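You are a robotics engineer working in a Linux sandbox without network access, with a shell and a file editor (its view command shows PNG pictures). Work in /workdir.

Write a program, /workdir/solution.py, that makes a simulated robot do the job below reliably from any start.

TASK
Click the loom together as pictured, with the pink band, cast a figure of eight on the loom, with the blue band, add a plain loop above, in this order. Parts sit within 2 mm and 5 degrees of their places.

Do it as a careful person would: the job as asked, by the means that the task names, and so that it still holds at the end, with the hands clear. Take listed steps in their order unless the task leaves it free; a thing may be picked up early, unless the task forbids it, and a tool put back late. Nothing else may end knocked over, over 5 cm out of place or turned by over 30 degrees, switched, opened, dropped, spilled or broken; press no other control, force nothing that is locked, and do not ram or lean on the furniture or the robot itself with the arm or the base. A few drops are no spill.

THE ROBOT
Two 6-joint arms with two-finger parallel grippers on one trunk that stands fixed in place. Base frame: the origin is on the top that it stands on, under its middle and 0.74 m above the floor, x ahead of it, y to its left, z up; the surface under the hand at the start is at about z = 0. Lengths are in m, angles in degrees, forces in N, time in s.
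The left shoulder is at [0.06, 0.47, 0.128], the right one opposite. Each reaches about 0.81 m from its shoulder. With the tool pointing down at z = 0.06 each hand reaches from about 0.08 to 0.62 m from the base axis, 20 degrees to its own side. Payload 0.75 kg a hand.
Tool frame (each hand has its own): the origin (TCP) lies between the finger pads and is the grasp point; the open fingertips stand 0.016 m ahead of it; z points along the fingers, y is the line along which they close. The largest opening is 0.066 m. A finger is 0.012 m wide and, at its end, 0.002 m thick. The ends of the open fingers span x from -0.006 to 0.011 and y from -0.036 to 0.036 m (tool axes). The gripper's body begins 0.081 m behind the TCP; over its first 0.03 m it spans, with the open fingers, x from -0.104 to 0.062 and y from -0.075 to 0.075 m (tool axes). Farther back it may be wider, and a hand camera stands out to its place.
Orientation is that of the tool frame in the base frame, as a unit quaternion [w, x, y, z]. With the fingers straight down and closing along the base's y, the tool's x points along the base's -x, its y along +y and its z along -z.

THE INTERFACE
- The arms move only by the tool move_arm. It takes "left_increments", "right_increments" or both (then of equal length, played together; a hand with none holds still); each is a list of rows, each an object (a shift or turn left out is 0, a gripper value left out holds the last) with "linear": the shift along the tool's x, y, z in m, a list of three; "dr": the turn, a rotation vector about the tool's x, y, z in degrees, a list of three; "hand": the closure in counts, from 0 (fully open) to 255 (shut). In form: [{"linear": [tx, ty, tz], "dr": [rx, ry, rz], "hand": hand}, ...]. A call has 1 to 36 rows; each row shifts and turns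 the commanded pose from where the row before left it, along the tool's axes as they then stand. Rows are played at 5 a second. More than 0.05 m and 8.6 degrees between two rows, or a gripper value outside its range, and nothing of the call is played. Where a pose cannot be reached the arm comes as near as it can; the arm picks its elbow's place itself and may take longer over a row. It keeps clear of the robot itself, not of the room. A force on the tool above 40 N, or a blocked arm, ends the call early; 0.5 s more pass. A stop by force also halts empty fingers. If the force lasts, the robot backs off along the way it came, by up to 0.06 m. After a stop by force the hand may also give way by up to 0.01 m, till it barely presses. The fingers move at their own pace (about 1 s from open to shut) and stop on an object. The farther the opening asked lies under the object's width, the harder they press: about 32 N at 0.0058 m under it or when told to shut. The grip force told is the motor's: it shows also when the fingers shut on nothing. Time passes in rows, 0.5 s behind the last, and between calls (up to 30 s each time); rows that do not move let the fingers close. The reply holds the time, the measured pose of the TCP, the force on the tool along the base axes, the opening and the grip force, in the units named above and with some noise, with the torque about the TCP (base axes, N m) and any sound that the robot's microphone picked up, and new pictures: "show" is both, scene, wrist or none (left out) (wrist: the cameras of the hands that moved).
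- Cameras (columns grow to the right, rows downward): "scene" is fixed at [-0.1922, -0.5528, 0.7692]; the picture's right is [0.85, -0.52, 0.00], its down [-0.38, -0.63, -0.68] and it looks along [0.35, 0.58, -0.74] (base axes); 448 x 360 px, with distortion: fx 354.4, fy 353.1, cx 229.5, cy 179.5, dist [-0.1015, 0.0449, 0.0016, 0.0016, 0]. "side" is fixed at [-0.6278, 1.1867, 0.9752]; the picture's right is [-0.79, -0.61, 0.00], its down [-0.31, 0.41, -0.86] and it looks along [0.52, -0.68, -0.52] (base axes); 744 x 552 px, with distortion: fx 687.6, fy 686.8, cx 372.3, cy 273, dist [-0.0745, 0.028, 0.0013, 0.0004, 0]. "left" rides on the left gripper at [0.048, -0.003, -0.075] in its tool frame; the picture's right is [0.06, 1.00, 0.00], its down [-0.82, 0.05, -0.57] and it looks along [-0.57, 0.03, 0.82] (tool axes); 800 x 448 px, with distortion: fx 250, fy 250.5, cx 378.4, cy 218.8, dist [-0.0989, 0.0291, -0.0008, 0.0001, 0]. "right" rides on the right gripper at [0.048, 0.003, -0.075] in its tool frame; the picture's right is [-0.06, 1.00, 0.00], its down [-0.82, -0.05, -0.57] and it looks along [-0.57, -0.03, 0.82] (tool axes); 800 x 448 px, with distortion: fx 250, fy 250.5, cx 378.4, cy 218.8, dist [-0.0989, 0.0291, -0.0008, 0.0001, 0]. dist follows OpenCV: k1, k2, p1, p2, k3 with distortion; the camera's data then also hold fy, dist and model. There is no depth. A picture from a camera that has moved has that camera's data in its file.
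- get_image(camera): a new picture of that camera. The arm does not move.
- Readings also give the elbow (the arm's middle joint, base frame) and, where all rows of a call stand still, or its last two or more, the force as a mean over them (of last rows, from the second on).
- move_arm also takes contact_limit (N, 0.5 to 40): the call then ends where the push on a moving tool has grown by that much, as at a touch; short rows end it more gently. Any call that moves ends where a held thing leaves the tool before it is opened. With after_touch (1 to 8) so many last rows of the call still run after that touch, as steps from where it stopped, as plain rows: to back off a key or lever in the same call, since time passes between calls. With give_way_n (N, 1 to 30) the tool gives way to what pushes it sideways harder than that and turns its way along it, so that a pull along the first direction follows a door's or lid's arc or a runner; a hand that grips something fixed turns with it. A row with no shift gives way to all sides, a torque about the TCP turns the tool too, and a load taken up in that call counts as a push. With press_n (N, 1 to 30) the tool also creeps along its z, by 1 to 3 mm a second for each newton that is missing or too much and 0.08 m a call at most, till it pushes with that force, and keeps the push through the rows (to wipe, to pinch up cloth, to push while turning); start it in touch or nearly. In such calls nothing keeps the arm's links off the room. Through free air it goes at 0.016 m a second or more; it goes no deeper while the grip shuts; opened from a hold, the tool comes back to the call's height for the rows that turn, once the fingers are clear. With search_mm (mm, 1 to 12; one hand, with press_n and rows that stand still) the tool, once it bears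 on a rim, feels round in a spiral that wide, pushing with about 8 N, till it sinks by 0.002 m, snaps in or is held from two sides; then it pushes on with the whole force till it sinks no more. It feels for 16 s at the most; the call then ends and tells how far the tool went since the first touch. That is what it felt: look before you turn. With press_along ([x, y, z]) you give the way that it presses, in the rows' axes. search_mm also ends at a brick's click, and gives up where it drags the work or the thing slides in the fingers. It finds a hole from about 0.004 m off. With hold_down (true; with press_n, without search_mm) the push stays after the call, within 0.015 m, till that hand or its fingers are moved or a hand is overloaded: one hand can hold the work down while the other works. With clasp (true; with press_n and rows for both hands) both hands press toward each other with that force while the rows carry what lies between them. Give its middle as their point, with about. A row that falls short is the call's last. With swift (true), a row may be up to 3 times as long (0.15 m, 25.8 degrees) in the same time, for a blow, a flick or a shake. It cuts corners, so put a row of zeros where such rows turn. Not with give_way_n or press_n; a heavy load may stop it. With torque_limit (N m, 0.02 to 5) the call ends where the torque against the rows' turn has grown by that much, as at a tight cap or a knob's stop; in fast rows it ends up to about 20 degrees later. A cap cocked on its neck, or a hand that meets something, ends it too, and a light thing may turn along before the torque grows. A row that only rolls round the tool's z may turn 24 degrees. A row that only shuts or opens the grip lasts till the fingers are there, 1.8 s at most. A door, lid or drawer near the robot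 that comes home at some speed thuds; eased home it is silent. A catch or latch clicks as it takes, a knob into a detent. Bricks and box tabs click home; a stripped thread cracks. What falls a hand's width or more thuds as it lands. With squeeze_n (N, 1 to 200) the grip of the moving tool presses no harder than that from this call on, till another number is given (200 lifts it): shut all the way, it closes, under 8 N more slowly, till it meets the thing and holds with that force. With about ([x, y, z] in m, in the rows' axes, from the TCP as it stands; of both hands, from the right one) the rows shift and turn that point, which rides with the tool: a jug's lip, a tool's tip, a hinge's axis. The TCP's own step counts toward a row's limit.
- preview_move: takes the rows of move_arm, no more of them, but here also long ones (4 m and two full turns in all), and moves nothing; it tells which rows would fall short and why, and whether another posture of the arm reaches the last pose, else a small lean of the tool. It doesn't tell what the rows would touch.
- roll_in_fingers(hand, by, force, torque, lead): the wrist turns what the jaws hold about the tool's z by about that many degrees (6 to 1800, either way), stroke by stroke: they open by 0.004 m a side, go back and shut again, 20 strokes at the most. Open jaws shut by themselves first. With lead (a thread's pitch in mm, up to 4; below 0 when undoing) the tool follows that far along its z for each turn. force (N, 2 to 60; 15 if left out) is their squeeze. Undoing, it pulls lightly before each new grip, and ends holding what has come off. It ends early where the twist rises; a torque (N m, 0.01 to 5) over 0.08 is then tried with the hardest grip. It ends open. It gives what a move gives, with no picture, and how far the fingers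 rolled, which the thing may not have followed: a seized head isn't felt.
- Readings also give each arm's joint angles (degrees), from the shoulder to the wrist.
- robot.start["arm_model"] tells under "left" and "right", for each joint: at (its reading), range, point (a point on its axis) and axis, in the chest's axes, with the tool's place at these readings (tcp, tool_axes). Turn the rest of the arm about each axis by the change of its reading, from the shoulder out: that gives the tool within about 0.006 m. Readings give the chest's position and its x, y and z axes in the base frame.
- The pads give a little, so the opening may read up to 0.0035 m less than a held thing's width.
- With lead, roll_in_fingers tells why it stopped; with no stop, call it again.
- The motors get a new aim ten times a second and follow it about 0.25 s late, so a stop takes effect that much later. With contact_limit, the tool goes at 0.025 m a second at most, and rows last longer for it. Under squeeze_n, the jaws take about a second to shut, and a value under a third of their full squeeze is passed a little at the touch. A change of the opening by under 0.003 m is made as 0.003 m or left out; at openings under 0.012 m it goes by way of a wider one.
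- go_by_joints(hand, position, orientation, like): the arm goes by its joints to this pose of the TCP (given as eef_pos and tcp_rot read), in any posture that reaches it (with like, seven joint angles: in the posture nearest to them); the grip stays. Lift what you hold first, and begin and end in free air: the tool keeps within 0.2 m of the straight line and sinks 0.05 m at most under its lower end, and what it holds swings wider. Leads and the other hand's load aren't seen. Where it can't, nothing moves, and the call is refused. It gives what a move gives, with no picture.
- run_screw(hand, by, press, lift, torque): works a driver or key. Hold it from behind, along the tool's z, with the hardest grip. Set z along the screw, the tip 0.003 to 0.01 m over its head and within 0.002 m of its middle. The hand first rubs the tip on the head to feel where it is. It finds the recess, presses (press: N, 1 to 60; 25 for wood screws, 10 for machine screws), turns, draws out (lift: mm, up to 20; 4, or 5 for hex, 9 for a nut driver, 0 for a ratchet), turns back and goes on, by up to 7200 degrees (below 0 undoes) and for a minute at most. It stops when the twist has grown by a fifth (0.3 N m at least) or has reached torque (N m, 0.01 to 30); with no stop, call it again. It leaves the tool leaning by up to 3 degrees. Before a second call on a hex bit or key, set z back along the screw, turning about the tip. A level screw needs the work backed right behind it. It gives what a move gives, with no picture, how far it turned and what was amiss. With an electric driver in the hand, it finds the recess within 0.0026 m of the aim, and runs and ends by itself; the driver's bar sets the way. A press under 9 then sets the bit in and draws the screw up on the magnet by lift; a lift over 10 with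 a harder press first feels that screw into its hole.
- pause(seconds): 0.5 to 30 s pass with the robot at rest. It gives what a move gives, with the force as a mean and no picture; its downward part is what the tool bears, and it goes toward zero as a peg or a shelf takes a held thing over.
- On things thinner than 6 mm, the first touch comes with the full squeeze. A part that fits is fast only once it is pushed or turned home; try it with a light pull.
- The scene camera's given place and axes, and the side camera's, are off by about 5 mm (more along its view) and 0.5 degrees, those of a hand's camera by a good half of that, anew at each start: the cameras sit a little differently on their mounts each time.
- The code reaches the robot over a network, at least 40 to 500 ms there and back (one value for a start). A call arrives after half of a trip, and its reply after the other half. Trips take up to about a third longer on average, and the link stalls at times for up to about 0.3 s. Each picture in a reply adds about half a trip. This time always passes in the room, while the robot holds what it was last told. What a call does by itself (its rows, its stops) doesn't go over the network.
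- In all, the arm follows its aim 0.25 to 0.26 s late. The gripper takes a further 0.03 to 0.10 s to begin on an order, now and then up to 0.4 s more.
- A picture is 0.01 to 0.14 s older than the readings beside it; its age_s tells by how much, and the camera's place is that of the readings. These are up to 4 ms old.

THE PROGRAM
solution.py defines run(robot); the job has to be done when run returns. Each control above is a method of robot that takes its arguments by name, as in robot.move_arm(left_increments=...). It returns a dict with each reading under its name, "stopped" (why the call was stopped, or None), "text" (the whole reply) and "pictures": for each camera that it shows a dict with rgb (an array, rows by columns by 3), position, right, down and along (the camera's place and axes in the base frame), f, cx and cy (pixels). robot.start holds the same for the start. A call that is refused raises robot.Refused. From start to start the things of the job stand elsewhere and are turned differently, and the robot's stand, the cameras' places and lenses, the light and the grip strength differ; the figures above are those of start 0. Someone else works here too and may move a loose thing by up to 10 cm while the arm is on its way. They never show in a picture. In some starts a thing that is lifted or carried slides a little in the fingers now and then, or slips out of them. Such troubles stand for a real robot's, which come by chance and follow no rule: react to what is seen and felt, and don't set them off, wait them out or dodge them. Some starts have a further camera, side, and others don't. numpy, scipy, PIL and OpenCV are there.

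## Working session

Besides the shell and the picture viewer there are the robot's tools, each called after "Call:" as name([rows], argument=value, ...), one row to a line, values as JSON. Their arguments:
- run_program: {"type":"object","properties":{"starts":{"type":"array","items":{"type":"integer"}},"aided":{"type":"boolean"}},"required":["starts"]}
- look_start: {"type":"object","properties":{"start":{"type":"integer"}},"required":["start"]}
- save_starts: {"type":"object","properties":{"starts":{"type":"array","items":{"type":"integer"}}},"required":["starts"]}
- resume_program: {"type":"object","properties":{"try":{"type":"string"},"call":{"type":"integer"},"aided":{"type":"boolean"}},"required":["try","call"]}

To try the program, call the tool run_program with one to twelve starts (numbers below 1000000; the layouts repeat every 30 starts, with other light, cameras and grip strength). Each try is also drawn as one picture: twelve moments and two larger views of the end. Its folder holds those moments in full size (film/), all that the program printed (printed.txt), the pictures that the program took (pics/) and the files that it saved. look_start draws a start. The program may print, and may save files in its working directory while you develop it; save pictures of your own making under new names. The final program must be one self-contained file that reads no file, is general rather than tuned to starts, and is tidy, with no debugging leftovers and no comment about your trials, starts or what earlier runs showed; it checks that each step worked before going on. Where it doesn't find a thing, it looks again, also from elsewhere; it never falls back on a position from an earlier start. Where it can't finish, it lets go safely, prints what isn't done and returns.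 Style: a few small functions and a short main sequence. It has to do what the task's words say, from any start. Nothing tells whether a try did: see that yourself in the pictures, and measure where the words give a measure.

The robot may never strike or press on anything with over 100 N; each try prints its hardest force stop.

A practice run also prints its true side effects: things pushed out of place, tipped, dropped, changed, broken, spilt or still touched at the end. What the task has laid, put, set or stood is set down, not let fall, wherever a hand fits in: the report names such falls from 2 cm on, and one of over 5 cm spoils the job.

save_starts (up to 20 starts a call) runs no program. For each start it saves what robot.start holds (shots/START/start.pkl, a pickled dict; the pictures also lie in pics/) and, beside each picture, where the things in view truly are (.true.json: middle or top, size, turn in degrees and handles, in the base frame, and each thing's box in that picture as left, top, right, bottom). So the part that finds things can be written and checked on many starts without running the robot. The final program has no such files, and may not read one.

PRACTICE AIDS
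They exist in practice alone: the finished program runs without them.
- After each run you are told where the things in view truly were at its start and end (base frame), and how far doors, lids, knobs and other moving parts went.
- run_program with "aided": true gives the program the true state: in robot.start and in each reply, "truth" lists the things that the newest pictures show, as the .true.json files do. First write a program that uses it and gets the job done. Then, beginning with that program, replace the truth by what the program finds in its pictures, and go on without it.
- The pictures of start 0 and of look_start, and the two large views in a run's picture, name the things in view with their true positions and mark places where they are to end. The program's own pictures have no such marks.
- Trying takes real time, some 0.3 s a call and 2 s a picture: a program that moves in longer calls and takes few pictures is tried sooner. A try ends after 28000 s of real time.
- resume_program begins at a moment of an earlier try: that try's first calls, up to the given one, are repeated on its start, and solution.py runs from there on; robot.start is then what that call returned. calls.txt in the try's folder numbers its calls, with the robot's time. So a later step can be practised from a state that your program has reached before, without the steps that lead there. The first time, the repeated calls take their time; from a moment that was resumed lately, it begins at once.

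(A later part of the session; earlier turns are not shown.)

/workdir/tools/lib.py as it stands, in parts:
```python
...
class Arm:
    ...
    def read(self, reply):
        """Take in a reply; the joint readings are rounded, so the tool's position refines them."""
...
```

```bash
cd /workdir; cat src/60_bands* src/70_main*; cat dev/hooks.py; cat tools/sum.py
```

```text
# ---------------------------------------------------------------- the bands

# How a band shows in a picture's tints, whether it is crossed, and how far down the pegs it goes (mm).
Band = namedtuple('Band', 'name shade crossed depth')
PINK = Band('pink band', lambda blue, magenta: np.minimum(-blue / 0.3, magenta / 0.5), True, 11)
BLUE = Band('blue band', lambda blue, magenta: np.minimum((blue - 0.55) / 0.4, (0.25 - magenta) / 0.2), False, 6)
RING, RING_MIDDLE, PINCH = 8.3 * MM, 15 * MM, 3.7 * MM
SEAT, ROW = 13.6 * MM, 16.7 * MM


def band_colour(view, band, points):
    """How clearly a picture shows the band's colour at these rows of points: 1 fully, 0 hardly, less not at all."""
    return sample(np.float32(np.clip(band.shade(*view.tints()), -1.5, 1)), view.project(points))


def pinch(scene, arm, ring, yaws=(90, -90), heights=(0, 0.05)):
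    """A tool pose at the top of a standing ring, whose axis is its frame's x; with these yaws it takes the ring by its faces."""
    for bend, lean, yaw in product((60, 45, 30), (0, 12, 24, 36, -12, -24), yaws):
        pose = ring @ turn('x', lean) @ shift(z=RING - PINCH) @ turn('z', yaw) @ DOWN @ shift(*-TIP)
        if all(scene.allows(arm, shift(z=z) @ pose, margin=4) for z in heights) and arm.solve(pose)[2] > bend:
            return shift(z=heights[0]) @ pose
    raise Trouble('the band stand is out of reach')


def find_ring(view, band, ring, along):
    """The frame of the ring whose upper half a picture shows in the stand, up to so many mm along it from a guess."""
    arc = carry(turn('y', 90), circle(0, 7.9, 0, 40)[10:31])
    places = np.mgrid[-5:5.1:0.25, -along:along + 0.1:0.5, :1].reshape(3, -1).T * MM
    scores = band_colour(view, band, carry(ring, places[:, None] + arc)).mean(1)
    scores -= np.median(scores)
    say('  ring', view.name, round(scores.max(), 2), places[scores > 0.85 * scores.max()].mean(0) / MM)  #DBG
    if scores.max() < 0.3:
        raise Trouble('the %s is not in the stand' % band.name)
    return ring @ shift(*places[scores > 0.85 * scores.max()].mean(0))


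def take_band(scene, arm, band):
    """Find a band in the stand by its colour, from its side and then edge on; pinch its top and lift it out."""
    ring = scene.board @ shift(STAND, 0, RING_MIDDLE)
    for yaws, height, along in (((180, 0), 0.045, 45), ((90, -90), 0.025, 0)):
        scene.travel(arm, pinch(scene, arm, ring, yaws, [height]), opening=0.03)
        ring = find_ring(arm.look(), band, ring, along)
    arm.grip(0.014)
    descend(arm, pinch(scene, arm, ring))
    arm.grip(0)
    arm.load = TIP[None] + [0, 0, 2 * RING]
    rise(arm, 0.04)


class Casting:
    """The last two pegs of a row: one hand casts on them, leaning outward, while the other watches along the row.

    Places are in mm from the top of the inner peg: x toward the outer peg, y aside and z up.
    """

    def __init__(self, scene, arm, row, lean, spin, twist):
        self.scene, self.arm, self.watcher = scene, arm, scene.arms[arm.sign > 0]
        self.pegs = scene.board @ flat(row, 0.09 * arm.sign, 90 * arm.sign, SEAT + PEG_TOP * MM)
        self.lean, self.spin, self.twist = lean, spin, twist

    def tool(self, x, y, z, twisted):
        place = shift(x * MM, y * MM, z * MM)
        return self.pegs @ place @ self.lean @ turn('z', 90 + self.spin + twisted * self.twist) @ DOWN @ shift(*-TIP)

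    def is_possible(self):
        stops = (3, 30, 0), (40, 20, 0), (40, -12, 0), (21, 2, 0.33), (21, 2, 0.67), (40, -12, 1), (40, 20, 1), (3, 30, 1)
        poses = [self.tool(x, 0, z, roll) for x, z, roll in stops]
        return (all(self.scene.allows(self.arm, pose, margin=4) for pose in poses)
                and abs(np.diff([self.arm.solve(pose)[5] for pose in poses])).max() < 90
                and self.viewpoint() is not None and self.scene.permits(self.arm, poses))

    def viewpoint(self):
        """A pose of the watching hand with its camera over the row, clear of the casting hand."""
        sights = carry(self.pegs, np.array([[x, y, 0] for x in (-10, 28) for y in (-10, 10)]) * MM)
        hull = np.r_[HAND_HULL, finger_points(FULL_OPEN)]
        for back, tilt, yaw in product((0.03, 0.045, 0.06), (20, 35, 50, 5), (180, 160, 200, 135, 225, 90, 270)):
            place = shift(-back, 0, 0.11) @ turn('y', -tilt) @ turn('z', yaw) @ DOWN @ shift(*-self.watcher.mount[:3, 3])
            if (carry(place, hull)[:, 0].max() < -0.015 and self.scene.allows(self.watcher, self.pegs @ place, 0.02, 4)
                    and self.watcher.sees(self.pegs @ place, sights).all()):
                return self.pegs @ place
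        return None

    def steer(self, stops, within=1.0):
        for stop in stops:
            self.arm.move(self.tool(*stop), stride=0.005)
            self.arm.settle(self.tool(*stop), within, max(within, 1.0), 4)
            say('    steer', np.round(stop, 1), (inv(self.pegs) @ self.arm.pose - inv(self.pegs) @ self.tool(*stop))[:3, 3] / MM, self.arm.force)  #DBG

    def sides(self, view, band, x, z):
        """How far the band reaches toward -y and toward +y where it passes a place along the row; zeros if it does not."""
        points = np.moveaxis(np.mgrid[x - 0.5:x + 0.6:0.5, -15:15:0.2, z:z + 0.5][..., 0], 0, -1)
        colour = band_colour(view, band, carry(self.pegs, points * MM)).clip(0).mean(0)
        asides = points[0, colour > max(0.2, 0.4 * colour.max()), 1]
        if x in (-2, 3.5, 17, 20, 31): say('    sides', view.name, band.name, x, z, round(colour.max(), 2), asides[[0, -1]] if len(asides) else None)  #DBG
        return asides[[0, -1]] * [-1, 1] if len(asides) else np.zeros(2)

    def centred(self, sides, lever):
        """Where aside the fingertips bring a band with these sides over the row, were they to move so many times as far as it."""
        return carry(inv(self.pegs) @ self.arm.pose, TIP)[1] / MM + lever * (sides[0] - sides[1]) / 2

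    def is_hooked(self, view, band, z):
        """Whether the band passes round the inner peg, and crosses itself beyond it if it should."""
        sides = np.array([self.sides(view, band, x, z) for x in range(4, 15, 2)])
        say('    hooked', view.name, band.name, z, -sides[:, 0], sides[:, 1])  #DBG
        if band.crossed:
            return sides[0].min() > 0.6 and 0 < sides.sum(1).min() < 3.5
        return sides[0].min() > 3.4 and np.median(sides.sum(1)) > 6

    def is_on(self, view, band):
        return self.is_hooked(view, band, -0.8 * band.depth) and self.sides(view, band, 17, -0.8 * band.depth).min() > 2.9

    def way_on(self, band, before, after):
        """The stops that hang the ring under the fingers on the inner peg, roll the hand and stretch it past the outer peg."""
        self.steer([(3, 0, 30, before), (3, 0, 14, before)])
        sides = self.sides(sight_board(self.scene, self.watcher), band, -2, 9)
        if not sides.any():
            raise Trouble('the %s was lost' % band.name)
        aside = self.centred(sides, 1) * (sides.sum() > 10)
        rolls = np.linspace(before, after, 4 if band.crossed else 1)
        return ([(3, aside, 14, before), (1, aside, 3, before), (10, aside / 2, 3, before)]
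                + [(18, 0, 4, roll) for roll in rolls] + [(27, 0, 3.5, after)])

    def sink(self, x, y, depth, roll):
        """Lower the fingertips behind the outer peg, swaying to work both strands off its cap; tells whether they got down."""
        for sway, z in ((0.4, -1), (0.4, -3), (-2.3, -3.5), (2.3, -5), (0, -depth / 2 - 3), (0, -depth)):
            self.steer([(x, y + sway, z, roll)], 0.8)
            if self.arm.force[2] > 2 * TOUCH:
                return False
        return True

    def lower(self, band, roll):
        """Centre the stretched band and lower it over the outer peg; tells whether it went round both."""
        x, bias = 27.0, 0.0
        for _ in range(4):
            view = self.watcher.look()
            if not (self.sides(view, band, 20, 2).any() and self.sides(view, band, 3.5, -3).any()):
                return False
            y = self.centred(self.sides(view, band, 20, 2), 1.35) + bias
            self.steer([(x, y + 0.4, 2.5, roll)], 0.7)
            if self.sink(x, y, band.depth, roll):
                view = self.watcher.look()
                sides = self.sides(view, band, 17, -0.8 * band.depth)
                if sides.min() > 3.1:
                    return self.is_hooked(view, band, -0.8 * band.depth)
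                bias += 0.7 * np.sign(sides[0] - sides[1])
            else:
                x += 1.5
            self.steer([(x, y, 2.5, roll)])
        return False

    def release(self, band, roll):
        """Open the fingers and draw them back; a band that clings to a corner of theirs is slipped off sideways."""
        self.arm.grip(0.004)
        self.arm.load = NOTHING
        for aside in (-13, 13, -18, 18):
            self.steer([(37, 0, -band.depth, roll)], 2.0)
            if not self.sides(self.watcher.look(), band, 31, -band.depth).any():
                break
            self.steer([(31, aside, -band.depth, roll)], 2.0)
        self.steer([(40, 0, 20, roll)], 3.0)

    def lay(self, band):
        """Cast the band that the hand holds, and let go of it; each new attempt starts from the hand's other roll."""
        self.scene.travel(self.arm, self.tool(3, 0, 30, 0))
        sight_board(self.scene, self.arm)
        self.scene.travel(self.watcher, self.viewpoint(), opening=FULL_OPEN)
        checkpoint(self.scene, 'band in hand')  #DBG
        for before in (0, 1) * 4:
            after = before ^ band.crossed
            stops = self.way_on(band, before, after)
            self.steer(stops[1:], 1.2)
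            if self.lower(band, after):
                return self.release(band, after)
            self.steer(stops[::-1], 2.0)
        raise Trouble('the %s did not go round the pegs' % band.name)


def choose_casting(scene):
    """The most even way to cast at the loom's right end, where the pegs' caps overhang against the band's pull."""
    leans = [turn('z', heading) @ turn('y', slant) for heading, slant in ((0, 45), (15, 43), (25, 42))]
    turns = (0, -180), (15, -180), (-15, -165), (-15, -150), (30, -180)
    for lean, (spin, twist), row in product(leans, turns, (ROW, -ROW)):
        casting = Casting(scene, scene.arms[1], row, lean, spin, twist)
        if casting.is_possible():
            return casting
    raise Trouble('no two pegs are within reach')


def cast(scene, band):
    """Take a band from the stand and lay it round the two pegs."""
    scene.map_parts()
    scene.casting = casting = scene.casting or choose_casting(scene)
    say(band.name, casting.arm.side, casting.spin, casting.twist, (inv(scene.board) @ casting.pegs)[:2, 3] / MM); EXTRA['A'] = casting.pegs  #DBG
    scene.make_way(casting.arm)
    take_band(scene, casting.arm, band)
    casting.lay(band)
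    if not casting.is_on(casting.watcher.look(), band):
        raise Trouble('the %s does not lie as it should' % band.name)


# ---------------------------------------------------------------- the job

JOB = ([('cross piece %d' % (n + 1), fill_seat, Cross, flat(0, y, 0, SEAT))
        for n, y in enumerate((0.09, 0.03, -0.03, -0.09))]
       + [('peg bar %d' % (n + 1), fill_seat, Bar, flat(x, y, -90, SEAT))
          for n, (x, y) in enumerate(((ROW, 0.06), (ROW, -0.06), (-ROW, 0.06), (-ROW, -0.06)))]
       + [('the pink figure of eight', cast, PINK), ('the blue loop', cast, BLUE)])


def run(robot):
    scene, left = Scene(robot), list(JOB)
    try:
        survey = scene.prepare()
        for kind in (Cross, Bar):
            if STATE: left = left[scene.done:]; break  #DBG
            search(scene, kind, scene.board @ kind.rests[0], survey)
        say('found', [(p.name[0], p.middle * 1e3) for p in scene.loose])  #DBG
        while left:
            scene.done = len(JOB) - len(left); checkpoint(scene, 'before ' + left[0][0])  #DBG
            _, step, *details = left[0]
            step(scene, *details)
            left.pop(0)
    except (Trouble, robot.Refused) as trouble:
        print('Stopped, as %s. Not done: %s.' % (trouble, ', '.join(name for name, *_ in left)))
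    for arm in scene.arms[::-1]:
        with suppress(Trouble, robot.Refused):
            if len(arm.load):
                empty_hand(scene, arm)
            scene.park(arm)

# ================= dev hooks
import pickle, time, copy, traceback, base64
np.set_printoptions(precision=2, suppress=True, linewidth=200)
VAR = [0.25, 0.5, 0.5]; TRACE = []; VIEWS = []; CALLS = []; EXTRA = {}; TRUTH = []
def say(*a):
    with open('dbg.txt', 'a') as f: print(*a, file=f)
def trouble_seen(scene, arm, trouble):
    print('TROUBLE', SPY.n + BASE_CALL, trouble, 'w=%.4f' % arm.width); say('TROUBLE', SPY.n + BASE_CALL, trouble, arm.width, arm.pose[:3, 3] / MM, arm.reply['text'][-300:] if arm.reply['stopped'] else '')
    checkpoint(scene, 'trouble'); EXTRA['troubles'] = EXTRA.get('troubles', 0) + 1
    if EXTRA['troubles'] > 6: raise SystemExit('too many troubles')
class Spy:
    def __init__(s, r): s.r = r; s.start = r.start; s.Refused = r.Refused; s.n = 0; s.pics = {}; s.t = 0
    def __getattr__(s, k):
        f = getattr(s.r, k)
        def g(**kw):
            if s.t > 4200: raise SystemExit('too long')
            o = f(**kw); s.n += 1; s.t = o.get('t', s.t)
            if 'truth' in o: s.truth = o['truth']; TRUTH.append((s.n, o['truth']))
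            for c in o.get('pictures', {}): s.pics[c] = s.pics.get(c, 0) + 1
            CALLS.append((k, kw, {a: b for a, b in o.items() if a not in ('pictures',)}))
            if o.get('stopped') or 'sound' in o.get('text', '') or 'heard' in o.get('text', ''):
                say('   [call %d t=%s]' % (s.n + BASE_CALL, s.t), o.get('stopped'), [l for l in o['text'].split('\n') if 'sound' in l or 'heard' in l])
            return o
        return g
def note_view(v):
    v.name = '%s%d' % (v.arm.side[0], SPY.pics[v.arm.side]); v.call = SPY.n
    VIEWS.append(v)
    if len(VIEWS) > 34: [VIEWS[-5].__dict__.pop(k, 0) for k in ('grain', 'free', 'last')]
def note_calibration(scene, sights, views):
    EXTRA['sights'] = [(v.name, own, seen, w) for v, own, seen, w in sights]
def arm_state(a): return {k: v for k, v in a.__dict__.items() if k not in ('robot', 'reply', 'open_view')}
def scene_state(sc): return dict(arms=[arm_state(a) for a in sc.arms], rest={k: v for k, v in sc.__dict__.items() if k not in ('robot', 'arms', 'casting')})
def pack(st):
    r = st['rest']; r.pop('heights'); r['failed'] = []; r['fixed'] = np.float16(r['fixed'])
    for k in ('loose', 'seated'): r[k] = [(type(p).__name__, p.__dict__) for p in r[k]]
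    return st
def unpack(r):
    r['fixed'] = r['heights'] = np.float64(r['fixed'])
    for k in ('loose', 'seated'):
        L = []
        for n, d in r[k]:
            p = globals()[n].__new__(globals()[n]); p.__dict__.update(d); L.append(p)
        r[k] = L
    return r
def checkpoint(sc, name):
    say('  ck', name, SPY.n + BASE_CALL)
    pickle.dump(pack(scene_state(sc)), open('ck_%d.pkl' % (SPY.n + BASE_CALL), 'wb'))
def restore(robot):
    import zlib
    st = pickle.loads(zlib.decompress(base64.b64decode(STATE)))
    sc = Scene.__new__(Scene); sc.robot = robot; sc.__dict__.update(unpack(st['rest'])); sc.arms = []
    for d in st['arms']:
        a = Arm.__new__(Arm); a.__dict__.update(d); [a.__dict__.setdefault(*kv) for kv in (('driven', np.ones(6, bool)), ('sense', np.zeros(6)), ('slack', SLACK), ('snapped', False), ('load', NOTHING))]; a.robot = robot; a.reply = robot.start; sc.arms.append(a); a.open_view = View(a, robot.get_image(camera=a.side)['pictures'][a.side]); a.open_view.width = FULL_OPEN
    sc.casting = None; sc.map_parts(); sc.__dict__.setdefault('failed', []); sc.__dict__.setdefault('done', len(sc.seated))
    return sc
_run = globals().get("run")
def run(robot):
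    global SPY
    SPY = Spy(robot); t0 = time.process_time()
    if STATE:
        g = globals(); cls = Scene
        def make(r):
            g['Scene'] = cls; sc = restore(r); cls.prepare = lambda s: []; return sc
        if not globals().get('OWN_RESTORE'): g['Scene'] = make
    try: _run(SPY)
    except BaseException: traceback.print_exc(file=__import__('sys').stdout); print('CRASH')
    vs = [dict({k: x for k, x in v.__dict__.items() if k not in ('picture', 'arm', 'free', 'last', 'grain') and not k.startswith('_')}, arm=arm_state(v.arm)) for v in VIEWS]
    pickle.dump(dict(trace=TRACE, views=vs, calls=CALLS, extra=EXTRA, truth=TRUTH), open('log.pkl', 'wb'))
    print('cpu %.0f calls %d t %.0f' % (time.process_time() - t0, SPY.n, SPY.t))
"""sum.py batch: short summary of each run"""
import sys,glob,os,re
for d in sorted(glob.glob('/workdir/runs/%s_*'%sys.argv[1]),key=lambda d:int(d.split('start')[1])):
    P=open(d+'/printed.txt').read().strip().split('\n') if os.path.exists(d+'/printed.txt') else []
    D=open(d+'/dbg.txt').read() if os.path.exists(d+'/dbg.txt') else ''
    print('==',os.path.basename(d),'moves',len(re.findall(r'^(?:peg bar|cross piece) \d',D,re.M)),'seated',D.count('seated True'),'lands',D.count('landed'),'across',D.count(' across'),'search',D.count(' search'),'hooks',D.count('band -2 9'),P[-1] if P else '')
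    for l in P[:-1][-9:]: print('    ',re.sub(r'; the commanded pose.*','',l)[:170])
```

```bash
cd /workdir; ls runs | tail -15; sed -n 1,140p runs/047_start1/dbg.txt | cut -c1-190
```

```text
046_start5
046_start6
046_start8
046_start9
047_start1
047_start10
047_start12
047_start14
047_start15
047_start16
047_start18
047_start2
047_start4
047_start7
048_start2
calib 25 26 37
 search [array([ 0.23, -0.13])]
  recognise ['r3', 'r4', 'r6'] [[0.94, 0.93, 0.89], [0.8, 0.72, 0.88], [0.81, 0.88, 0.81], [0.92, 0.76, 0.87]]
  hint [ 208.06 -306.29] 156 (array([ 209.02, -306.51,    4.4 ]), 156, array([0., 0., 1.]))
  recognise ['r5', 'r6'] [[0.96, 0.91], [0.79, 0.91], [0.88, 0.73], [0.92, 0.82]]
  hint [  22.29 -245.85] 117 (array([  22.79, -246.76,    4.4 ]), 117, array([ 0., -0.,  1.]))
  recognise ['r1', 'r3'] [[0.95, 0.9], [0.69, 0.67], [0.83, 0.9], [0.75, 0.67]]
  hint [ 304.61 -504.41] -148 (array([ 305.6 , -504.44,    4.4 ]), -148, array([-0., -0.,  1.]))
  recognise ['r3', 'r6'] [[0.93, 0.86], [0.76, 0.8], [0.88, 0.87], [0.84, 0.83]]
  hint [ 273.64 -402.84] 158 (array([ 275.21, -403.74,    4.4 ]), 159, array([0., 0., 1.]))
 search [array([ 0.23, -0.12])]
  recognise ['l15', 'l16'] [[0.32, 0.29], [0.23, 0.25], [0.23, 0.24], [0.13, 0.18], [0.13, 0.18]]
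  hint [310. 184.] 172 (array([311.49, 185.07,   4.06]), 170, array([-0.  ,  1.  , -0.03]))
  recognise ['r15', 'r16'] [[0.31, 0.34], [0.21, 0.28], [0.2, 0.27], [0.09, 0.23], [0.09, 0.22]]
  hint [ 106. -128.] -56 (array([ 108.49, -127.56,    4.18]), -57, array([-0.  ,  1.  , -0.03]))
  recognise ['l17', 'l18'] [[0.2, 0.22], [0.09, 0.05], [0.13, 0.15], [0.08, 0.1], [0.08, 0.1]]
  hint [324.  76.] 160 (array([325.9 ,  74.68,   4.12]), 158, array([-0.  ,  1.  , -0.03]))
  recognise ['l19', 'l20'] [[0.27, 0.34], [0.21, 0.27], [0.21, 0.27], [0.12, 0.24], [0.09, 0.24]]
  hint [126.  86.] -152 (array([127.09,  86.38,   4.1 ]), -155, array([-0.  ,  1.  , -0.04]))
found [('c', array([ 209.02, -306.51,    4.4 ])), ('c', array([  22.79, -246.76,    4.4 ])), ('c', array([ 305.6 , -504.44,    4.4 ])), ('c', array([ 275.21, -403.74,    4.4 ])), ('p', array
  ck before cross piece 1 172
cross piece 1 right [ 209.01 -306.51] -> [231.74 -37.25] 1.0 tilt 0.0 J3 144.0 178
  located r17 223 [-0.83  0.39 -0.   -0.    0.   -0.21]
  down 4 [0.54 0.57 0.22] [ 0.05  0.19 -0.1 ] [-1.9 -1.1  1.6]
  gripped 0.0127 [-0.46  1.29 -0.52 -0.02  0.16 -0.1 ] [-0.71 -0.78 -0.18]
  tweak 151 [-0.01 -0.23  0.51]
  in hand r18 110 [-0.    0.07 -0.51 -0.05 -0.21 -0.23] 0.0127
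  landed 7 [-0.22 -0.14  1.06 -0.34  0.07 -0.29] [-0.9 -2.4  4.8]
  push 7 [-0.31  0.06  0.96] [-0.39 -2.15  6.77] False
  push 10 [-0.38 -0.21  0.95] [0.12 0.56 9.99] False
  push 13 [-0.39 -0.43  0.85] [ 0.87  1.45 13.96] False
  push 16 [-0.39 -0.43  0.85] [ 0.21  1.95 15.9 ] False
  push 19 [-0.3  -0.04  0.86] [ 0.47  0.91 19.15] False
  push 22 [-0.31  0.09  0.85] [-0.29 -0.87 18.05] False
  push 25 [-0.3  -0.43  0.85] [-0.82 -0.48 19.73] False
   [call 211 t=383.1] None ['heard: snap']
  push 28 [-0.4  -0.13 -0.45] [ 2.5   4.25 25.86] True
  tweak 219 [-0.2  -0.07 -0.09]
  seated True r19 222 [-0.56 -0.    0.68 -0.37  0.6  -0.12]
  ck before cross piece 2 217
cross piece 1 right [  22.79 -246.76] -> [232.73 -97.24] 1.0 tilt 0.0 J3 144.0 219
  located r20 220 [ 0.   -0.35 -0.   -0.    0.    0.23]
  down 3 [-0.04  0.58  0.48] [-0.03 -0.05  0.27] [ 0.4 -0.8  1.3]
  gripped 0.0127 [ 0.74  0.45 -0.59  0.03  0.02  0.34] [ 0.42 -0.14 -0.15]
  tweak 180 [-0.04  0.11 -0.13]
  in hand r21 113 [ 0.02  0.12 -1.2   0.32  0.03 -0.59] 0.0127
  landed 6 [-0.77  0.19  0.9  -0.35  0.8  -0.65] [-1.1 -2.9  4.8]
  push 7 [-0.64  0.31  0.72] [ 0.47 -0.06  8.9 ] False
  push 10 [-0.62  0.22  0.72] [-0.33  0.2  10.82] False
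  push 13 [-0.53  0.1   0.68] [ 1.02  1.51 14.67] False
  push 16 [-0.53  0.1   0.68] [ 0.2   0.4  14.59] False
  push 19 [-0.53  0.1   0.68] [-0.24 -0.91 13.87] False
  push 22 [-0.54  0.01  0.58] [ 0.3   1.01 20.39] False
  push 25 [-0.53 -0.15  0.51] [-0.1  -0.32 23.43] False
  push 28 [-0.69 -0.18  0.32] [ 1.24  1.84 24.11] False
  tweak 207 [ 0.34 -0.1   0.09]
  seated False r22 226 [-0.87 -0.26  1.99 -0.62  0.34 -0.79]
  down 3 [-0.32 -1.4   0.31] [0.69 0.28 0.35] [-1.  -1.5  0.8]
  push 7 [-0.43 -1.69  1.16] [1.19 0.65 0.98] False
  push 10 [-0.12 -2.67 -0.02] [0.88 2.16 8.73] False
  push 13 [ 0.04 -2.48 -0.17] [ 0.41  0.75 14.12] False
  push 16 [ 0.04 -2.48 -0.17] [-0.7  -2.23 13.33] False
  push 19 [-0.01 -2.79 -0.49] [ 1.29  1.86 18.23] False
  push 22 [-0.   -2.88 -0.5 ] [ 0.38  0.73 18.95] False
  push 25 [-0.   -3.01 -0.57] [-0.28 -0.26 19.48] False
  push 28 [-0.19 -3.78 -2.9 ] [ 1.27  2.74 29.09] False
  push 31 [-0.19 -3.78 -2.92] [ 0.05  0.1  27.76] False
  push 34 [-0.1  -3.78 -2.91] [ 0.75  0.85 32.61] False
  push 37 [-0.1  -3.78 -2.91] [-0.47 -1.54 31.84] False
TROUBLE 277 a cross piece did not snap in 0.0 [ 234.75 -100.81   51.28] 
  ck trouble 277
 search [array([ 0.23, -0.1 ])]
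 search [array([0.2, 0. ])]
 search [array([ 0.2, -0.2])]
 search [array([0.4, 0. ])]
 search [array([ 0.4, -0.2])]
 search [array([0., 0.])]
 search [array([ 0. , -0.2])]
 search [array([0.2, 0.2])]
 search [array([ 0.2, -0.4])]
 search [array([0.4, 0.2])]
 search [array([ 0.4, -0.4])]
 search [array([0. , 0.2])]
 search [array([ 0. , -0.4])]
 search [array([0.2, 0.4])]
 search [array([0.4, 0.4])]
 search [array([0. , 0.4])]
  ck put down 493
cross piece 1 right [ 305.6  -504.44] -> [232.73 -97.24] 1.0 tilt 0.0 J3 139.0 495
  located r37 153 [-0.9  -0.34 -0.   -0.   -0.   -0.01]
  down 0 [ 1.89 -0.14 11.26] [ 0.3  -0.52 -0.21] [-5.3  2.  30.7]
  down 0 [ 3.3  -0.5  11.18] [ 0.77 -0.76  0.07] [-0.8  1.  25.7]
  down 0 [ 4.06 -0.9  11.4 ] [ 0.77 -1.21  0.04] [ 0.4  1.3 24.6]
  gripped 0.0 [ -2.38  -3.76 -11.37   0.87  -1.22  -0.14] [ 1.57 -0.14  0.36]
TROUBLE 512 a cross piece was missed 0.0057 [ 310.96 -507.58   63.53] 
  ck trouble 512
 search [array([ 0.31, -0.51])]
  recognise ['r38'] [[0.85], [0.8], [0.83], [0.95]]
  recognise ['r40', 'r41'] [[0.7, 0.78], [0.9, 0.75], [0.67, 0.75], [0.94, 0.92]]
  hint [ 276.65 -623.37] 150 (array([ 277.03, -620.73,    4.39]), 151, array([-0.,  0., -1.]))
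  recognise ['r38', 'r39'] [[0.89, 0.92], [0.83, 0.65], [0.66, 0.87], [0.66, 0.67]]
  hint [ 308.7 -509.6] -143 (array([ 309.24, -505.68,    4.4 ]), -150, array([-0.,  0.,  1.]))
  ck put down 535
cross piece 1 right [ 275.21 -403.74] -> [232.73 -97.24] 1.0 tilt 0.0 J3 143.0 537
  located r42 221 [-0.38  0.27 -0.   -0.    0.    0.49]
  down 4 [0.39 0.27 0.23] [-0.39 -0.44 -0.23] [-1.4 -0.1  0.8]
  gripped 0.0127 [-0.6   0.64 -0.36 -0.41 -0.47 -0.23] [-0.08 -0.19 -0.39]
  tweak 184 [ 0.72  0.12 -0.08]
  in hand r43 123 [ 0.04  0.02 -0.66  0.07  0.46 -0.08] 0.0127
  landed 10 [ 0.08 -0.26  0.74 -0.28 -0.16 -0.01] [-0.1  2.1  4.7]
  push 7 [ 0.01 -0.19  0.33] [ 0.91 -0.56  5.52] False
  push 10 [ 0.02 -0.06  0.34] [ 0.04 -0.98  8.99] False
  push 13 [0.09 0.08 0.35] [ 1.13  1.4  14.53] False
  push 16 [0.09 0.08 0.35] [ 0.05  0.17 15.55] False
  push 19 [0.2  0.12 0.36] [-0.78 -1.03 15.33] False
  push 22 [0.2  0.02 0.26] [ 0.64  1.7  19.53] False
  push 25 [ 0.18 -0.02  0.17] [ 1.76  2.17 23.46] False
   [call 573 t=1078.6] None ['heard: snap']
  push 28 [ 0.37  0.2  -0.92] [ 0.88  2.09 26.36] True
  tweak 226 [0.19 0.03 0.49]
  seated True r44 224 [ 0.17  0.06  0.17 -0.25  0.57  0.05]
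  ck before cross piece 3 579
cross piece 1 right [ 309.24 -505.68] -> [ 233.73 -157.23] 1.0 tilt 0.0 J3 138.0 586
  located r45 219 [-0.85 -1.06 -0.    0.    0.    0.44]
  down 5 [-0.22  0.04  0.41] [ 0.1  -0.06  0.08] [-0.8 -0.4  1.9]
  gripped 0.0127 [ 0.48 -0.24 -0.49  0.22  0.02  0.04] [ 0.29 -0.33 -0.32]
  tweak 173 [ 0.21 -0.16 -0.21]
  in hand r46 112 [-0.36  0.08 -0.84  0.02  0.7  -0.27] 0.0127
  landed 6 [-0.03 -0.23  0.81 -0.97  1.18 -0.24] [1.9 0.5 5. ]
  push 7 [0.52 0.15 0.53] [-0.67 -0.82  5.44] False
  push 10 [0.41 0.24 0.52] [-0.56 -0.33  9.42] False
  push 13 [0.51 0.23 0.44] [-0.29 -0.55 11.3 ] False
  push 16 [0.51 0.23 0.44] [ 0.33  2.09 14.68] False
  push 19 [0.42 0.23 0.35] [ 0.64 -0.1  17.76] False
  push 22 [0.42 0.24 0.2 ] [ 1.45  2.38 19.63] False
   [call 618 t=1145.2] None ['heard: snap']
  push 25 [ 0.9   0.38 -0.5 ] [ 0.77  1.46 23.16] True
  tweak 191 [-0.84 -0.27  0.23]
  seated True r47 218 [-0.5  -0.19  0.32 -0.67  0.89 -0.33]
  ck before cross piece 4 623
```

```bash
cd /workdir; cat tools/show.py | head -40; ls runs/047_start1/pics | head -80 | tr '\n' ' '; sed -n 140,200p runs/047_start1/dbg.txt | cut -c1-190
```

```text
"""show.py run name1,name2.. [half] [scale] [ncol]: crops round the fingertips"""
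from common import *
log,V=loadrun(sys.argv[1])
names=list(V) if sys.argv[2]=='all' else sys.argv[2].split(',')
half=eval(sys.argv[3]) if len(sys.argv)>3 else 80
scale=float(sys.argv[4]) if len(sys.argv)>4 else 2.5
n=int(sys.argv[5]) if len(sys.argv)>5 else 4
ims=[]
for k in names:
    v=V[k]; c=v.project(np.array([0.003,0,0.019]),v.arm.mount)
    ims.append(crop(v,c,half,scale) if half else v.rgb[::-1,::-1])
save('a',tile(ims,n,names))
000_left.json 000_left.png 000_right.json 000_right.png 000_scene.json 000_scene.png 000_side.json 000_side.png 012_left.json 012_left.png 017_left.json 017_left.png 022_left.json 022_left.png 027_left.json 027_left.png 030_left.json 030_left.png 034_left.json 034_left.png 043_right.json 043_right.png 048_right.json 048_right.png 053_right.json 053_right.png 058_right.json 058_right.png 061_right.json 061_right.png 065_right.json 065_right.png 074_left.json 074_left.png 079_left.json 079_left.png 084_left.json 084_left.png 089_left.json 089_left.png 094_left.json 094_left.png 098_left.json 098_left.png 103_left.json 103_left.png 108_left.json 108_left.png 117_right.json 117_right.png 121_right.json 121_right.png 126_right.json 126_right.png 131_right.json 131_right.png 135_right.json 135_right.png 140_right.json 140_right.png 144_right.json 144_right.png 149_right.json 149_right.png 159_left.json 159_left.png 165_left.json 165_left.png 174_right.json 174_right.png 179_right.json 179_right.png 189_left.json 189_left.png 194_left.json 194_left.png 200_left.json 200_left.png 205_left.json 205_left.png   ck before cross piece 4 623
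NO PLAN [array([ 277.03, -620.73,    4.39])]
  ck no plan 638
 search [array([ 0.28, -0.62])]
  recognise ['r48'] [[0.71], [0.89], [0.7], [0.94]]
  recognise ['r49', 'r50'] [[0.7, 0.78], [0.9, 0.73], [0.71, 0.78], [0.94, 0.93]]
  hint [ 275.76 -622.46] 146 (array([ 277.52, -620.73,    4.39]), 151, array([-0.,  0., -1.]))
```

```bash
cd /workdir/tools; python show.py 047_start1 r21,r22,r23,r24,r37,r38 0 1 2
```

```text
(no output)
```

View /workdir/v/a.png

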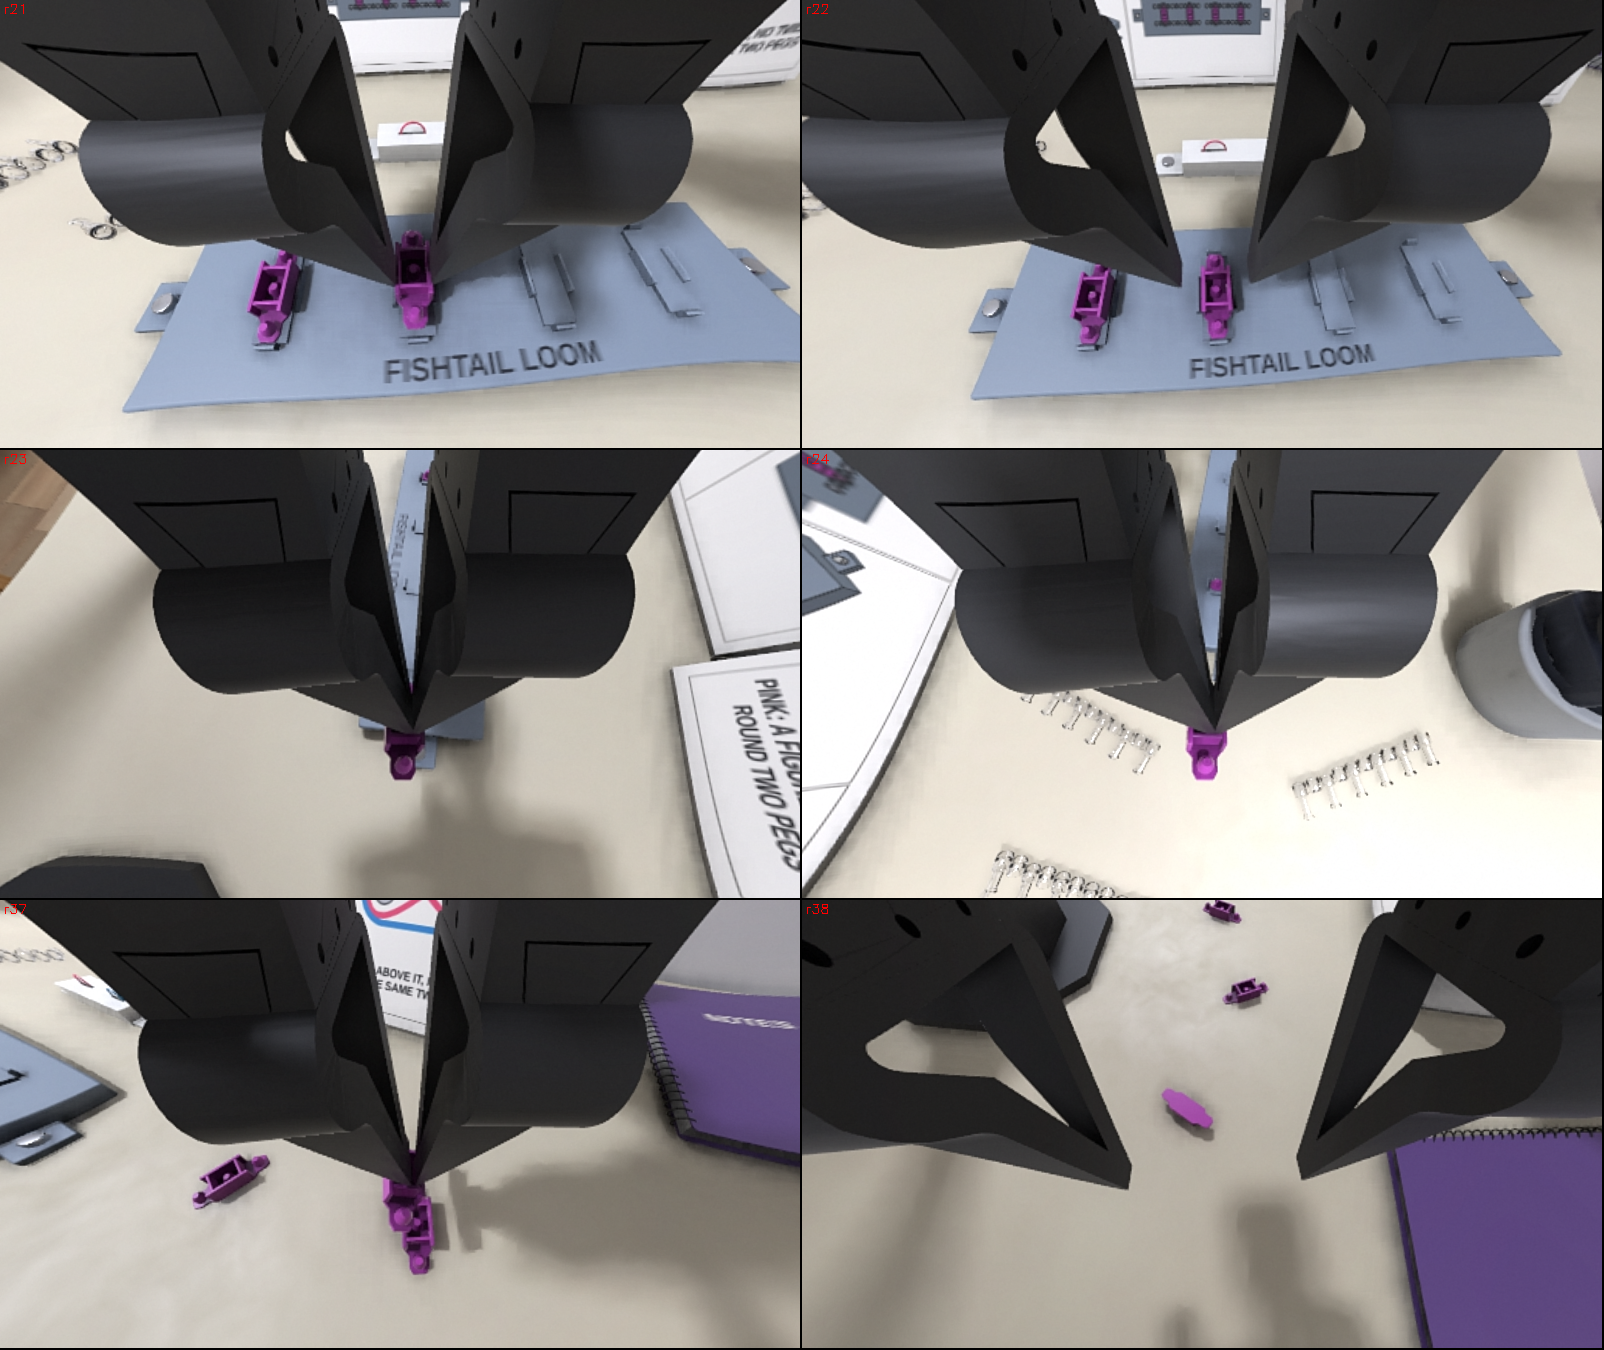

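```bash
cd /workdir; for s in 2 14 16 18; do echo == $s; grep -n -B12 -A12 'seated False' runs/047_start$s/dbg.txt | cut -c1-120 | grep -v 'tweak\|ck ' | head -60; done
```

```text
== 2
87-  in hand r26 127 [-0.4   0.14 -0.78 -0.    0.77  0.15] 0.0128
88-  landed 6 [ 0.02  0.02  0.56 -0.59  1.    0.03] [0.1 0.9 3.3]
89-  push 7 [0.31 0.35 0.17] [0.14 0.4  5.5 ] False
90-  push 10 [0.59 0.25 0.08] [ 0.12 -1.1   9.55] False
91-  push 13 [0.59 0.25 0.08] [-0.06 -0.59 11.83] False
92-  push 16 [ 0.68  0.24 -0.01] [-0.44 -0.18 15.21] False
93-  push 19 [ 0.68  0.13 -0.03] [ 0.45  1.58 20.13] False
94-  push 22 [ 0.67  0.13 -0.04] [ 0.59  1.35 20.13] False
95-  push 25 [ 0.76  0.12 -0.13] [ 0.69  1.56 23.68] False
96-  push 28 [ 0.77  0.11 -0.22] [ 0.28  0.37 25.63] False
98:  seated False r27 219 [-0.36 -0.04  1.51 -0.58  0.71 -0.06]
99-  down 4 [0.3  0.45 0.14] [-0.34 -0.2  -0.01] [-0.4 -1.2  1.1]
100-  push 7 [0.3  0.29 0.03] [0.5 1.5 9.2] False
101-  push 10 [0.27 0.24 0.17] [ 0.01 -0.42  5.74] False
102-  push 13 [0.37 0.05 0.07] [0.49 1.75 8.82] False
103-  push 16 [0.48 0.05 0.09] [-0.1   0.31 12.78] False
104-  push 19 [ 0.59  0.17 -0.12] [ 0.79  0.48 19.6 ] False
105-  push 22 [ 0.48  0.08 -0.14] [ 0.89  2.11 20.43] False
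106-  push 25 [ 0.55  0.15 -0.1 ] [-0.27  0.25 22.88] False
107-  push 28 [ 0.45 -0.14 -0.16] [-0.1  -0.86 21.94] False
108-   [call 429 t=574.8] None ['heard: snap']
109-  push 31 [ 0.34 -0.09 -0.86] [ 0.51  1.93 25.27] True
== 14
27-  in hand r16 116 [-0.44  0.12 -0.44 -0.29  0.81  0.03] 0.0127
28-  landed 4 [-0.75 -0.06  1.09  0.2   0.12 -0.18] [-0.1 -1.2  4.4]
29-  push 7 [-0.6   0.06  0.99] [ 1.05  3.13 11.73] False
30-  push 10 [-0.7  -0.13  1.04] [-1.28 -2.33  3.39] False
31-  push 13 [-0.71 -0.23  1.  ] [ 1.43  4.19 14.6 ] False
32-  push 16 [-0.71 -0.23  1.  ] [-0.98 -2.84 12.11] False
33-  push 19 [-0.7  -0.24  0.98] [ 0.26  1.41 18.99] False
34-  push 22 [-0.7  -0.24  0.98] [-0.13 -0.15 20.11] False
35-  push 25 [-0.7  -0.25  0.89] [ 0.9   2.21 24.68] False
36-  push 28 [-0.7  -0.25  0.89] [ 0.88  2.25 26.31] False
38:  seated False r17 225 [-0.79 -0.27  2.03 -0.29  1.01  0.04]
39-  down 3 [-0.75  0.07  0.15] [ 0.06  0.16 -0.01] [ 2.8  6.  -0.4]
40-  push 7 [-0.7   0.35  0.76] [0.12 0.09 0.15] False
41-  push 10 [-0.62  0.21  0.67] [0.83 1.59 5.31] False
42-  push 13 [-0.59  0.57  0.57] [ 0.91  1.06 13.21] False
43-  push 16 [-0.69  0.57  0.57] [ 0.56  1.64 14.35] False
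44-  push 19 [-0.59  0.65  0.57] [ 0.14  0.51 17.1 ] False
45-  push 22 [-0.49  0.67  0.6 ] [ 0.37  1.17 21.02] False
46-  push 25 [-0.47  0.88  0.3 ] [ 0.32  0.82 22.86] False
47-  push 28 [-0.47  0.79  0.2 ] [-0.11 -0.2  23.06] False
48-   [call 223 t=365.1] None ['heard: snap']
49-  push 31 [-0.37  0.86 -0.42] [ 1.5   3.32 32.19] True
--
99-  in hand r28 109 [ 0.07  0.06 -0.14 -0.15 -0.01  0.21] 0.0127
100-  landed 5 [-0.24  0.23  1.27 -0.15  0.1   0.14] [-2.3 -0.8  5.6]
101-  push 7 [-0.16  0.28  1.28] [-0.68 -0.14  7.03] False
102-  push 10 [-0.26  0.28  1.29] [0.2  0.6  9.79] False
103-  push 13 [-0.36  0.28  1.2 ] [-0.33 -0.43 11.9 ] False
104-  push 16 [-0.56  0.31  1.2 ] [ 0.46 -0.3  16.5 ] False
105-  push 19 [-0.56  0.31  1.2 ] [-0.34 -0.64 18.96] False
106-  push 22 [-0.75  0.12  1.  ] [ 0.88  1.58 21.85] False
107-  push 25 [-0.75  0.12  1.  ] [ 0.57  1.48 23.42] False
108-  push 28 [-0.74  0.11  0.99] [ 0.04  1.23 25.42] False
110:  seated False r29 224 [-0.22  0.26  1.8  -0.68  0.74 -0.11]
111-  down 3 [-0.17 -0.5   0.29] [0.28 0.08 0.1 ] [-1.1 -1.1  1. ]
112-  push 7 [ 0.2  -0.66  1.21] [-0.46  0.04  0.35] False
113-  push 10 [ 0.28 -0.76  1.03] [0.64 1.48 8.97] False
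114-  push 13 [ 0.5  -0.38  0.98] [ 0.23  0.78 15.97] False
115-  push 16 [ 0.51 -0.38  1.06] [-0.04 -0.64 12.36] False
116-  push 19 [ 0.42 -0.57  0.95] [ 0.73  1.55 15.88] False
117-  push 22 [ 0.43 -0.69  0.87] [ 0.48  0.9  18.96] False
118-  push 25 [ 0.64 -1.24  0.45] [ 0.7   1.81 22.68] False
119-   [call 413 t=549.3] None ['heard: snap']
120-  push 28 [ 0.44 -1.2  -0.29] [ 0.7   1.84 24.24] True
122-peg bar 2 left [425.81   5.44] -> [304. -12.] 90.0 tilt 47.0 J3 76.0 463
== 16
67-  in hand r23 109 [-0.    0.05 -0.21 -0.36  0.42 -0.27] 0.0129
68-  landed 7 [ 0.11  0.    0.7  -0.13 -0.02 -0.02] [-0.5 -2.   5.5]
69-  push 7 [0.09 0.05 0.61] [-0.02 -0.45  6.58] False
70-  push 10 [-0.01  0.14  0.6 ] [-0.02  0.85  8.27] False
71-  push 13 [-0.1   0.16  0.56] [ 0.31  0.15 10.28] False
72-  push 16 [-0.2   0.15  0.37] [ 1.2   2.1  16.24] False
73-  push 19 [-0.29  0.15  0.37] [ 1.    1.63 19.04] False
74-  push 22 [-0.11  0.55  0.27] [ 0.29  0.58 22.25] False
75-  push 25 [0.02 0.56 0.15] [-0.61 -0.2  21.47] False
76-  push 28 [-0.13  0.46  0.06] [-0.09 -0.34 23.48] False
78:  seated False r24 216 [-0.02  0.57  1.89 -0.75  0.64 -0.28]
79-  down 4 [-0.95 -0.76  1.55] [0.43 0.23 0.11] [-2.5 -3.3  4.1]
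80-  push 7 [-0.87 -0.88  2.67] [-0.3   1.24  3.82] False
81-  push 10 [-0.86 -0.63  2.36] [1.76 1.97 9.66] False
82-  push 13 [-0.87 -0.76  2.26] [ 1.35  2.84 11.21] False
83-  push 16 [-0.85 -0.64  2.15] [ 0.62  2.1  13.85] False
84-  push 19 [-0.85 -0.64  2.15] [-0.29  0.4  15.76] False
85-  push 22 [-0.78 -0.55  2.01] [ 1.78  3.02 20.63] False
86-  push 25 [-0.77 -0.54  2.03] [ 0.7   0.48 22.29] False
87-  push 28 [-0.77 -0.46  1.85] [ 0.22  0.09 28.29] False
88-  push 31 [-0.86 -0.33  1.82] [-0.3  -0.09 29.37] False
89-  push 34 [-0.86 -0.39  1.81] [ 0.92  0.97 30.8 ] False
90-   [call 393 t=533.8] None ['heard: snap']
== 18
68-  in hand r23 116 [-0.19  0.25 -0.56 -0.32  0.71 -0.43] 0.0129
69-  landed 8 [ 0.26 -0.21  0.6   0.2  -0.05 -0.24] [-0.9 -1.1  4.4]
70-  push 7 [ 0.15 -0.3   0.59] [ 0.23 -0.28  5.02] False
71-  push 10 [ 0.1  -0.22  0.41] [1.31 2.23 8.74] False
72-  push 13 [ 0.1  -0.22  0.41] [ 0.6   1.15 12.39] False
73-  push 16 [ 0.19 -0.1   0.31] [ 0.41  0.72 17.54] False
74-  push 19 [0.36 0.21 0.22] [ 0.32  0.61 20.48] False
75-  push 22 [0.35 0.4  0.31] [-0.41 -1.88 19.21] False
76-  push 25 [ 0.3  -0.    0.25] [-0.35  1.11 20.92] False
77-  push 28 [ 0.2  -0.02  0.06] [ 0.5   0.39 25.16] False
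79:  seated False r24 231 [-0.28  0.25  1.7  -0.96  0.92 -0.52]
80-  down 4 [0.81 0.07 0.05] [0.02 0.01 0.03] [-0.5 -2.1  1.1]
81-  push 7 [ 1.23 -0.01  1.01] [0.36 0.6  0.85] False
82-  push 10 [ 1.14 -0.34  0.56] [0.41 0.7  1.52] False
83-  push 13 [ 1.13 -0.57  0.12] [ 1.47  1.93 12.69] False
84-  push 16 [ 1.15 -0.47  0.15] [-0.1  -0.33 17.23] False
85-  push 19 [ 1.21 -0.31  0.05] [-0.07 -0.37 18.51] False
86-  push 22 [ 1.18 -0.45 -0.13] [ 0.46  0.25 23.42] False
87-  push 25 [ 1.15 -0.73 -0.35] [ 0.82  0.06 22.16] False
88-  push 28 [ 1.08 -0.84 -0.53] [-0.23  0.78 23.74] False
89-   [call 318 t=548.6] None ['heard: snap']
90-  push 31 [ 1.21 -0.78 -1.14] [ 2.58  3.38 27.59] True
```

```bash
cd /workdir; python - <<'E'
import glob,re
for d in sorted(glob.glob('runs/04[4-7]_*')):
    try: L=open(d+'/dbg.txt').read().split('\n')
    except: continue
    out=[];kind=''
    for i,l in enumerate(L):
        if l.startswith('cross piece'): kind='c'
        if l.startswith('peg bar'): kind='b'
        m=re.match(r'  push (\d+) \[.*\] \[(.*)\] True',l)
        if m: out.append('%s%s/%.0f'%(kind,m[1],float(m[2].split()[2])))
    print(d[5:],' '.join(out))
E
```

```text
046_start0 c25/24 c13/14 c19/19 c25/20 b13/11 b13/13 b16/13 b10/7
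046_start11 c25/22 c10/10 c25/17 c16/15 b10/7 b10/9 b13/15 b13/13
046_start13 c25/22 c19/20 c25/24 c37/35 b10/9
046_start17 c13/14 c19/19 c22/20 c28/25 b7/4 b10/8 b13/11 b13/12
046_start21 c25/23 c25/21 c25/24 c28/21 b16/13 b10/10 b10/8 b16/16
046_start3 c28/24 c22/23 c28/24 c25/24 b13/15 b10/6 b16/15 b13/10
046_start5 c31/31 c25/21 c25/20 c22/19 b10/10 b13/10 b13/11 b16/16
046_start6 c25/19 c13/15 c22/22 c37/33 b7/4 b13/13 b10/7
046_start8 c22/20 c22/21 c16/13 c22/15 b19/16 b13/8 b16/14 b13/6
046_start9 c25/26 c16/17 c19/18 c16/13 b13/11 b13/14 b13/12 b13/11
047_start1 c28/26 c28/26 c25/23
047_start10 c25/22 c28/26 c25/22 c25/23 b13/11 b10/8 b16/13 b16/15
047_start12 c28/25 c25/24 c28/25 c19/17 b10/8 b16/16 b13/11 b13/13
047_start14 c31/32 c13/12 c28/23 c28/24 b13/10 b16/12 b10/10 b16/15
047_start15 c28/26 c25/25 c13/13 c13/14 b16/13 b16/15 b13/14 b13/12
047_start16 c16/13 c22/20 c37/36 c19/15 b13/11 b16/14 b13/11
047_start18 c25/24 c28/26 c31/28 c19/21 b16/15 b16/14 b10/9 b13/12
047_start2 c25/23 c28/27 c16/16 c31/25 b13/12 b13/12 b22/21 b16/14
047_start4 c19/14 c16/13 c16/17 b13/11 b13/11 b7/4 b13/10
047_start7 c10/14 c22/19 c25/21 c25/20 b13/13 b16/15 b13/14 b19/15
```

```bash
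cd /workdir; grep -n -A14 'peg bar . left \[ *2[0-9]\.' runs/047_start16/dbg.txt | cut -c1-170 | head -70; echo; grep -n 'hint\|found' runs/047_start16/dbg.txt | head -10 | cut -c1-200; cat tools/truth.py | head -20
```

```text
4:  hint [191.98 -91.09] 147 (array([193.06, -90.25,   4.4 ]), 147, array([0., 0., 1.]))
6:  hint [  65.12 -139.26] 118 (array([  65.45, -138.82,    4.4 ]), 118, array([-0., -0.,  1.]))
8:  hint [ 328.19 -206.95] 179 (array([ 330.6 , -207.22,    4.4 ]), -179, array([0., 0., 1.]))
11:  hint [ 230.08 -376.92] 124 (array([ 232.54, -376.94,    4.39]), 123, array([ 0., -0.,  1.]))
14:  hint [298. 262.] -164 (array([299.04, 262.15,   4.1 ]), -167, array([-0.  ,  1.  , -0.03]))
16:  hint [ 88. 190.] 140 (array([ 87.63, 189.23,   4.13]), 140, array([-0.  ,  1.  , -0.03]))
18:  hint [ 16. 104.] 160 (array([17.32, 90.03, 11.5 ]), 161, array([-0., -0.,  1.]))
20:  hint [328. 140.] 100 (array([332.24, 136.4 ,   3.98]), 101, array([ 0.  ,  1.  , -0.03]))
21:found [('c', array([193.06, -90.25,   4.4 ])), ('c', array([  65.45, -138.82,    4.4 ])), ('c', array([ 330.6 , -207.22,    4.4 ])), ('c', array([ 232.54, -376.94,    4.39])), ('p', array([299.04, 
160:  hint [ 20. 102.] 160 (array([ 9.85, 91.82, 11.5 ]), 162, array([-0., -0.,  1.]))
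import json,glob
def things(s):
    T={}
    for f in glob.glob(f'/workdir/shots/{s%30}/pics/*.true.json'):
        for t in json.load(open(f))['things']: T[(t['name'],tuple(t['centre']))]=t
    return list(T.values())
```

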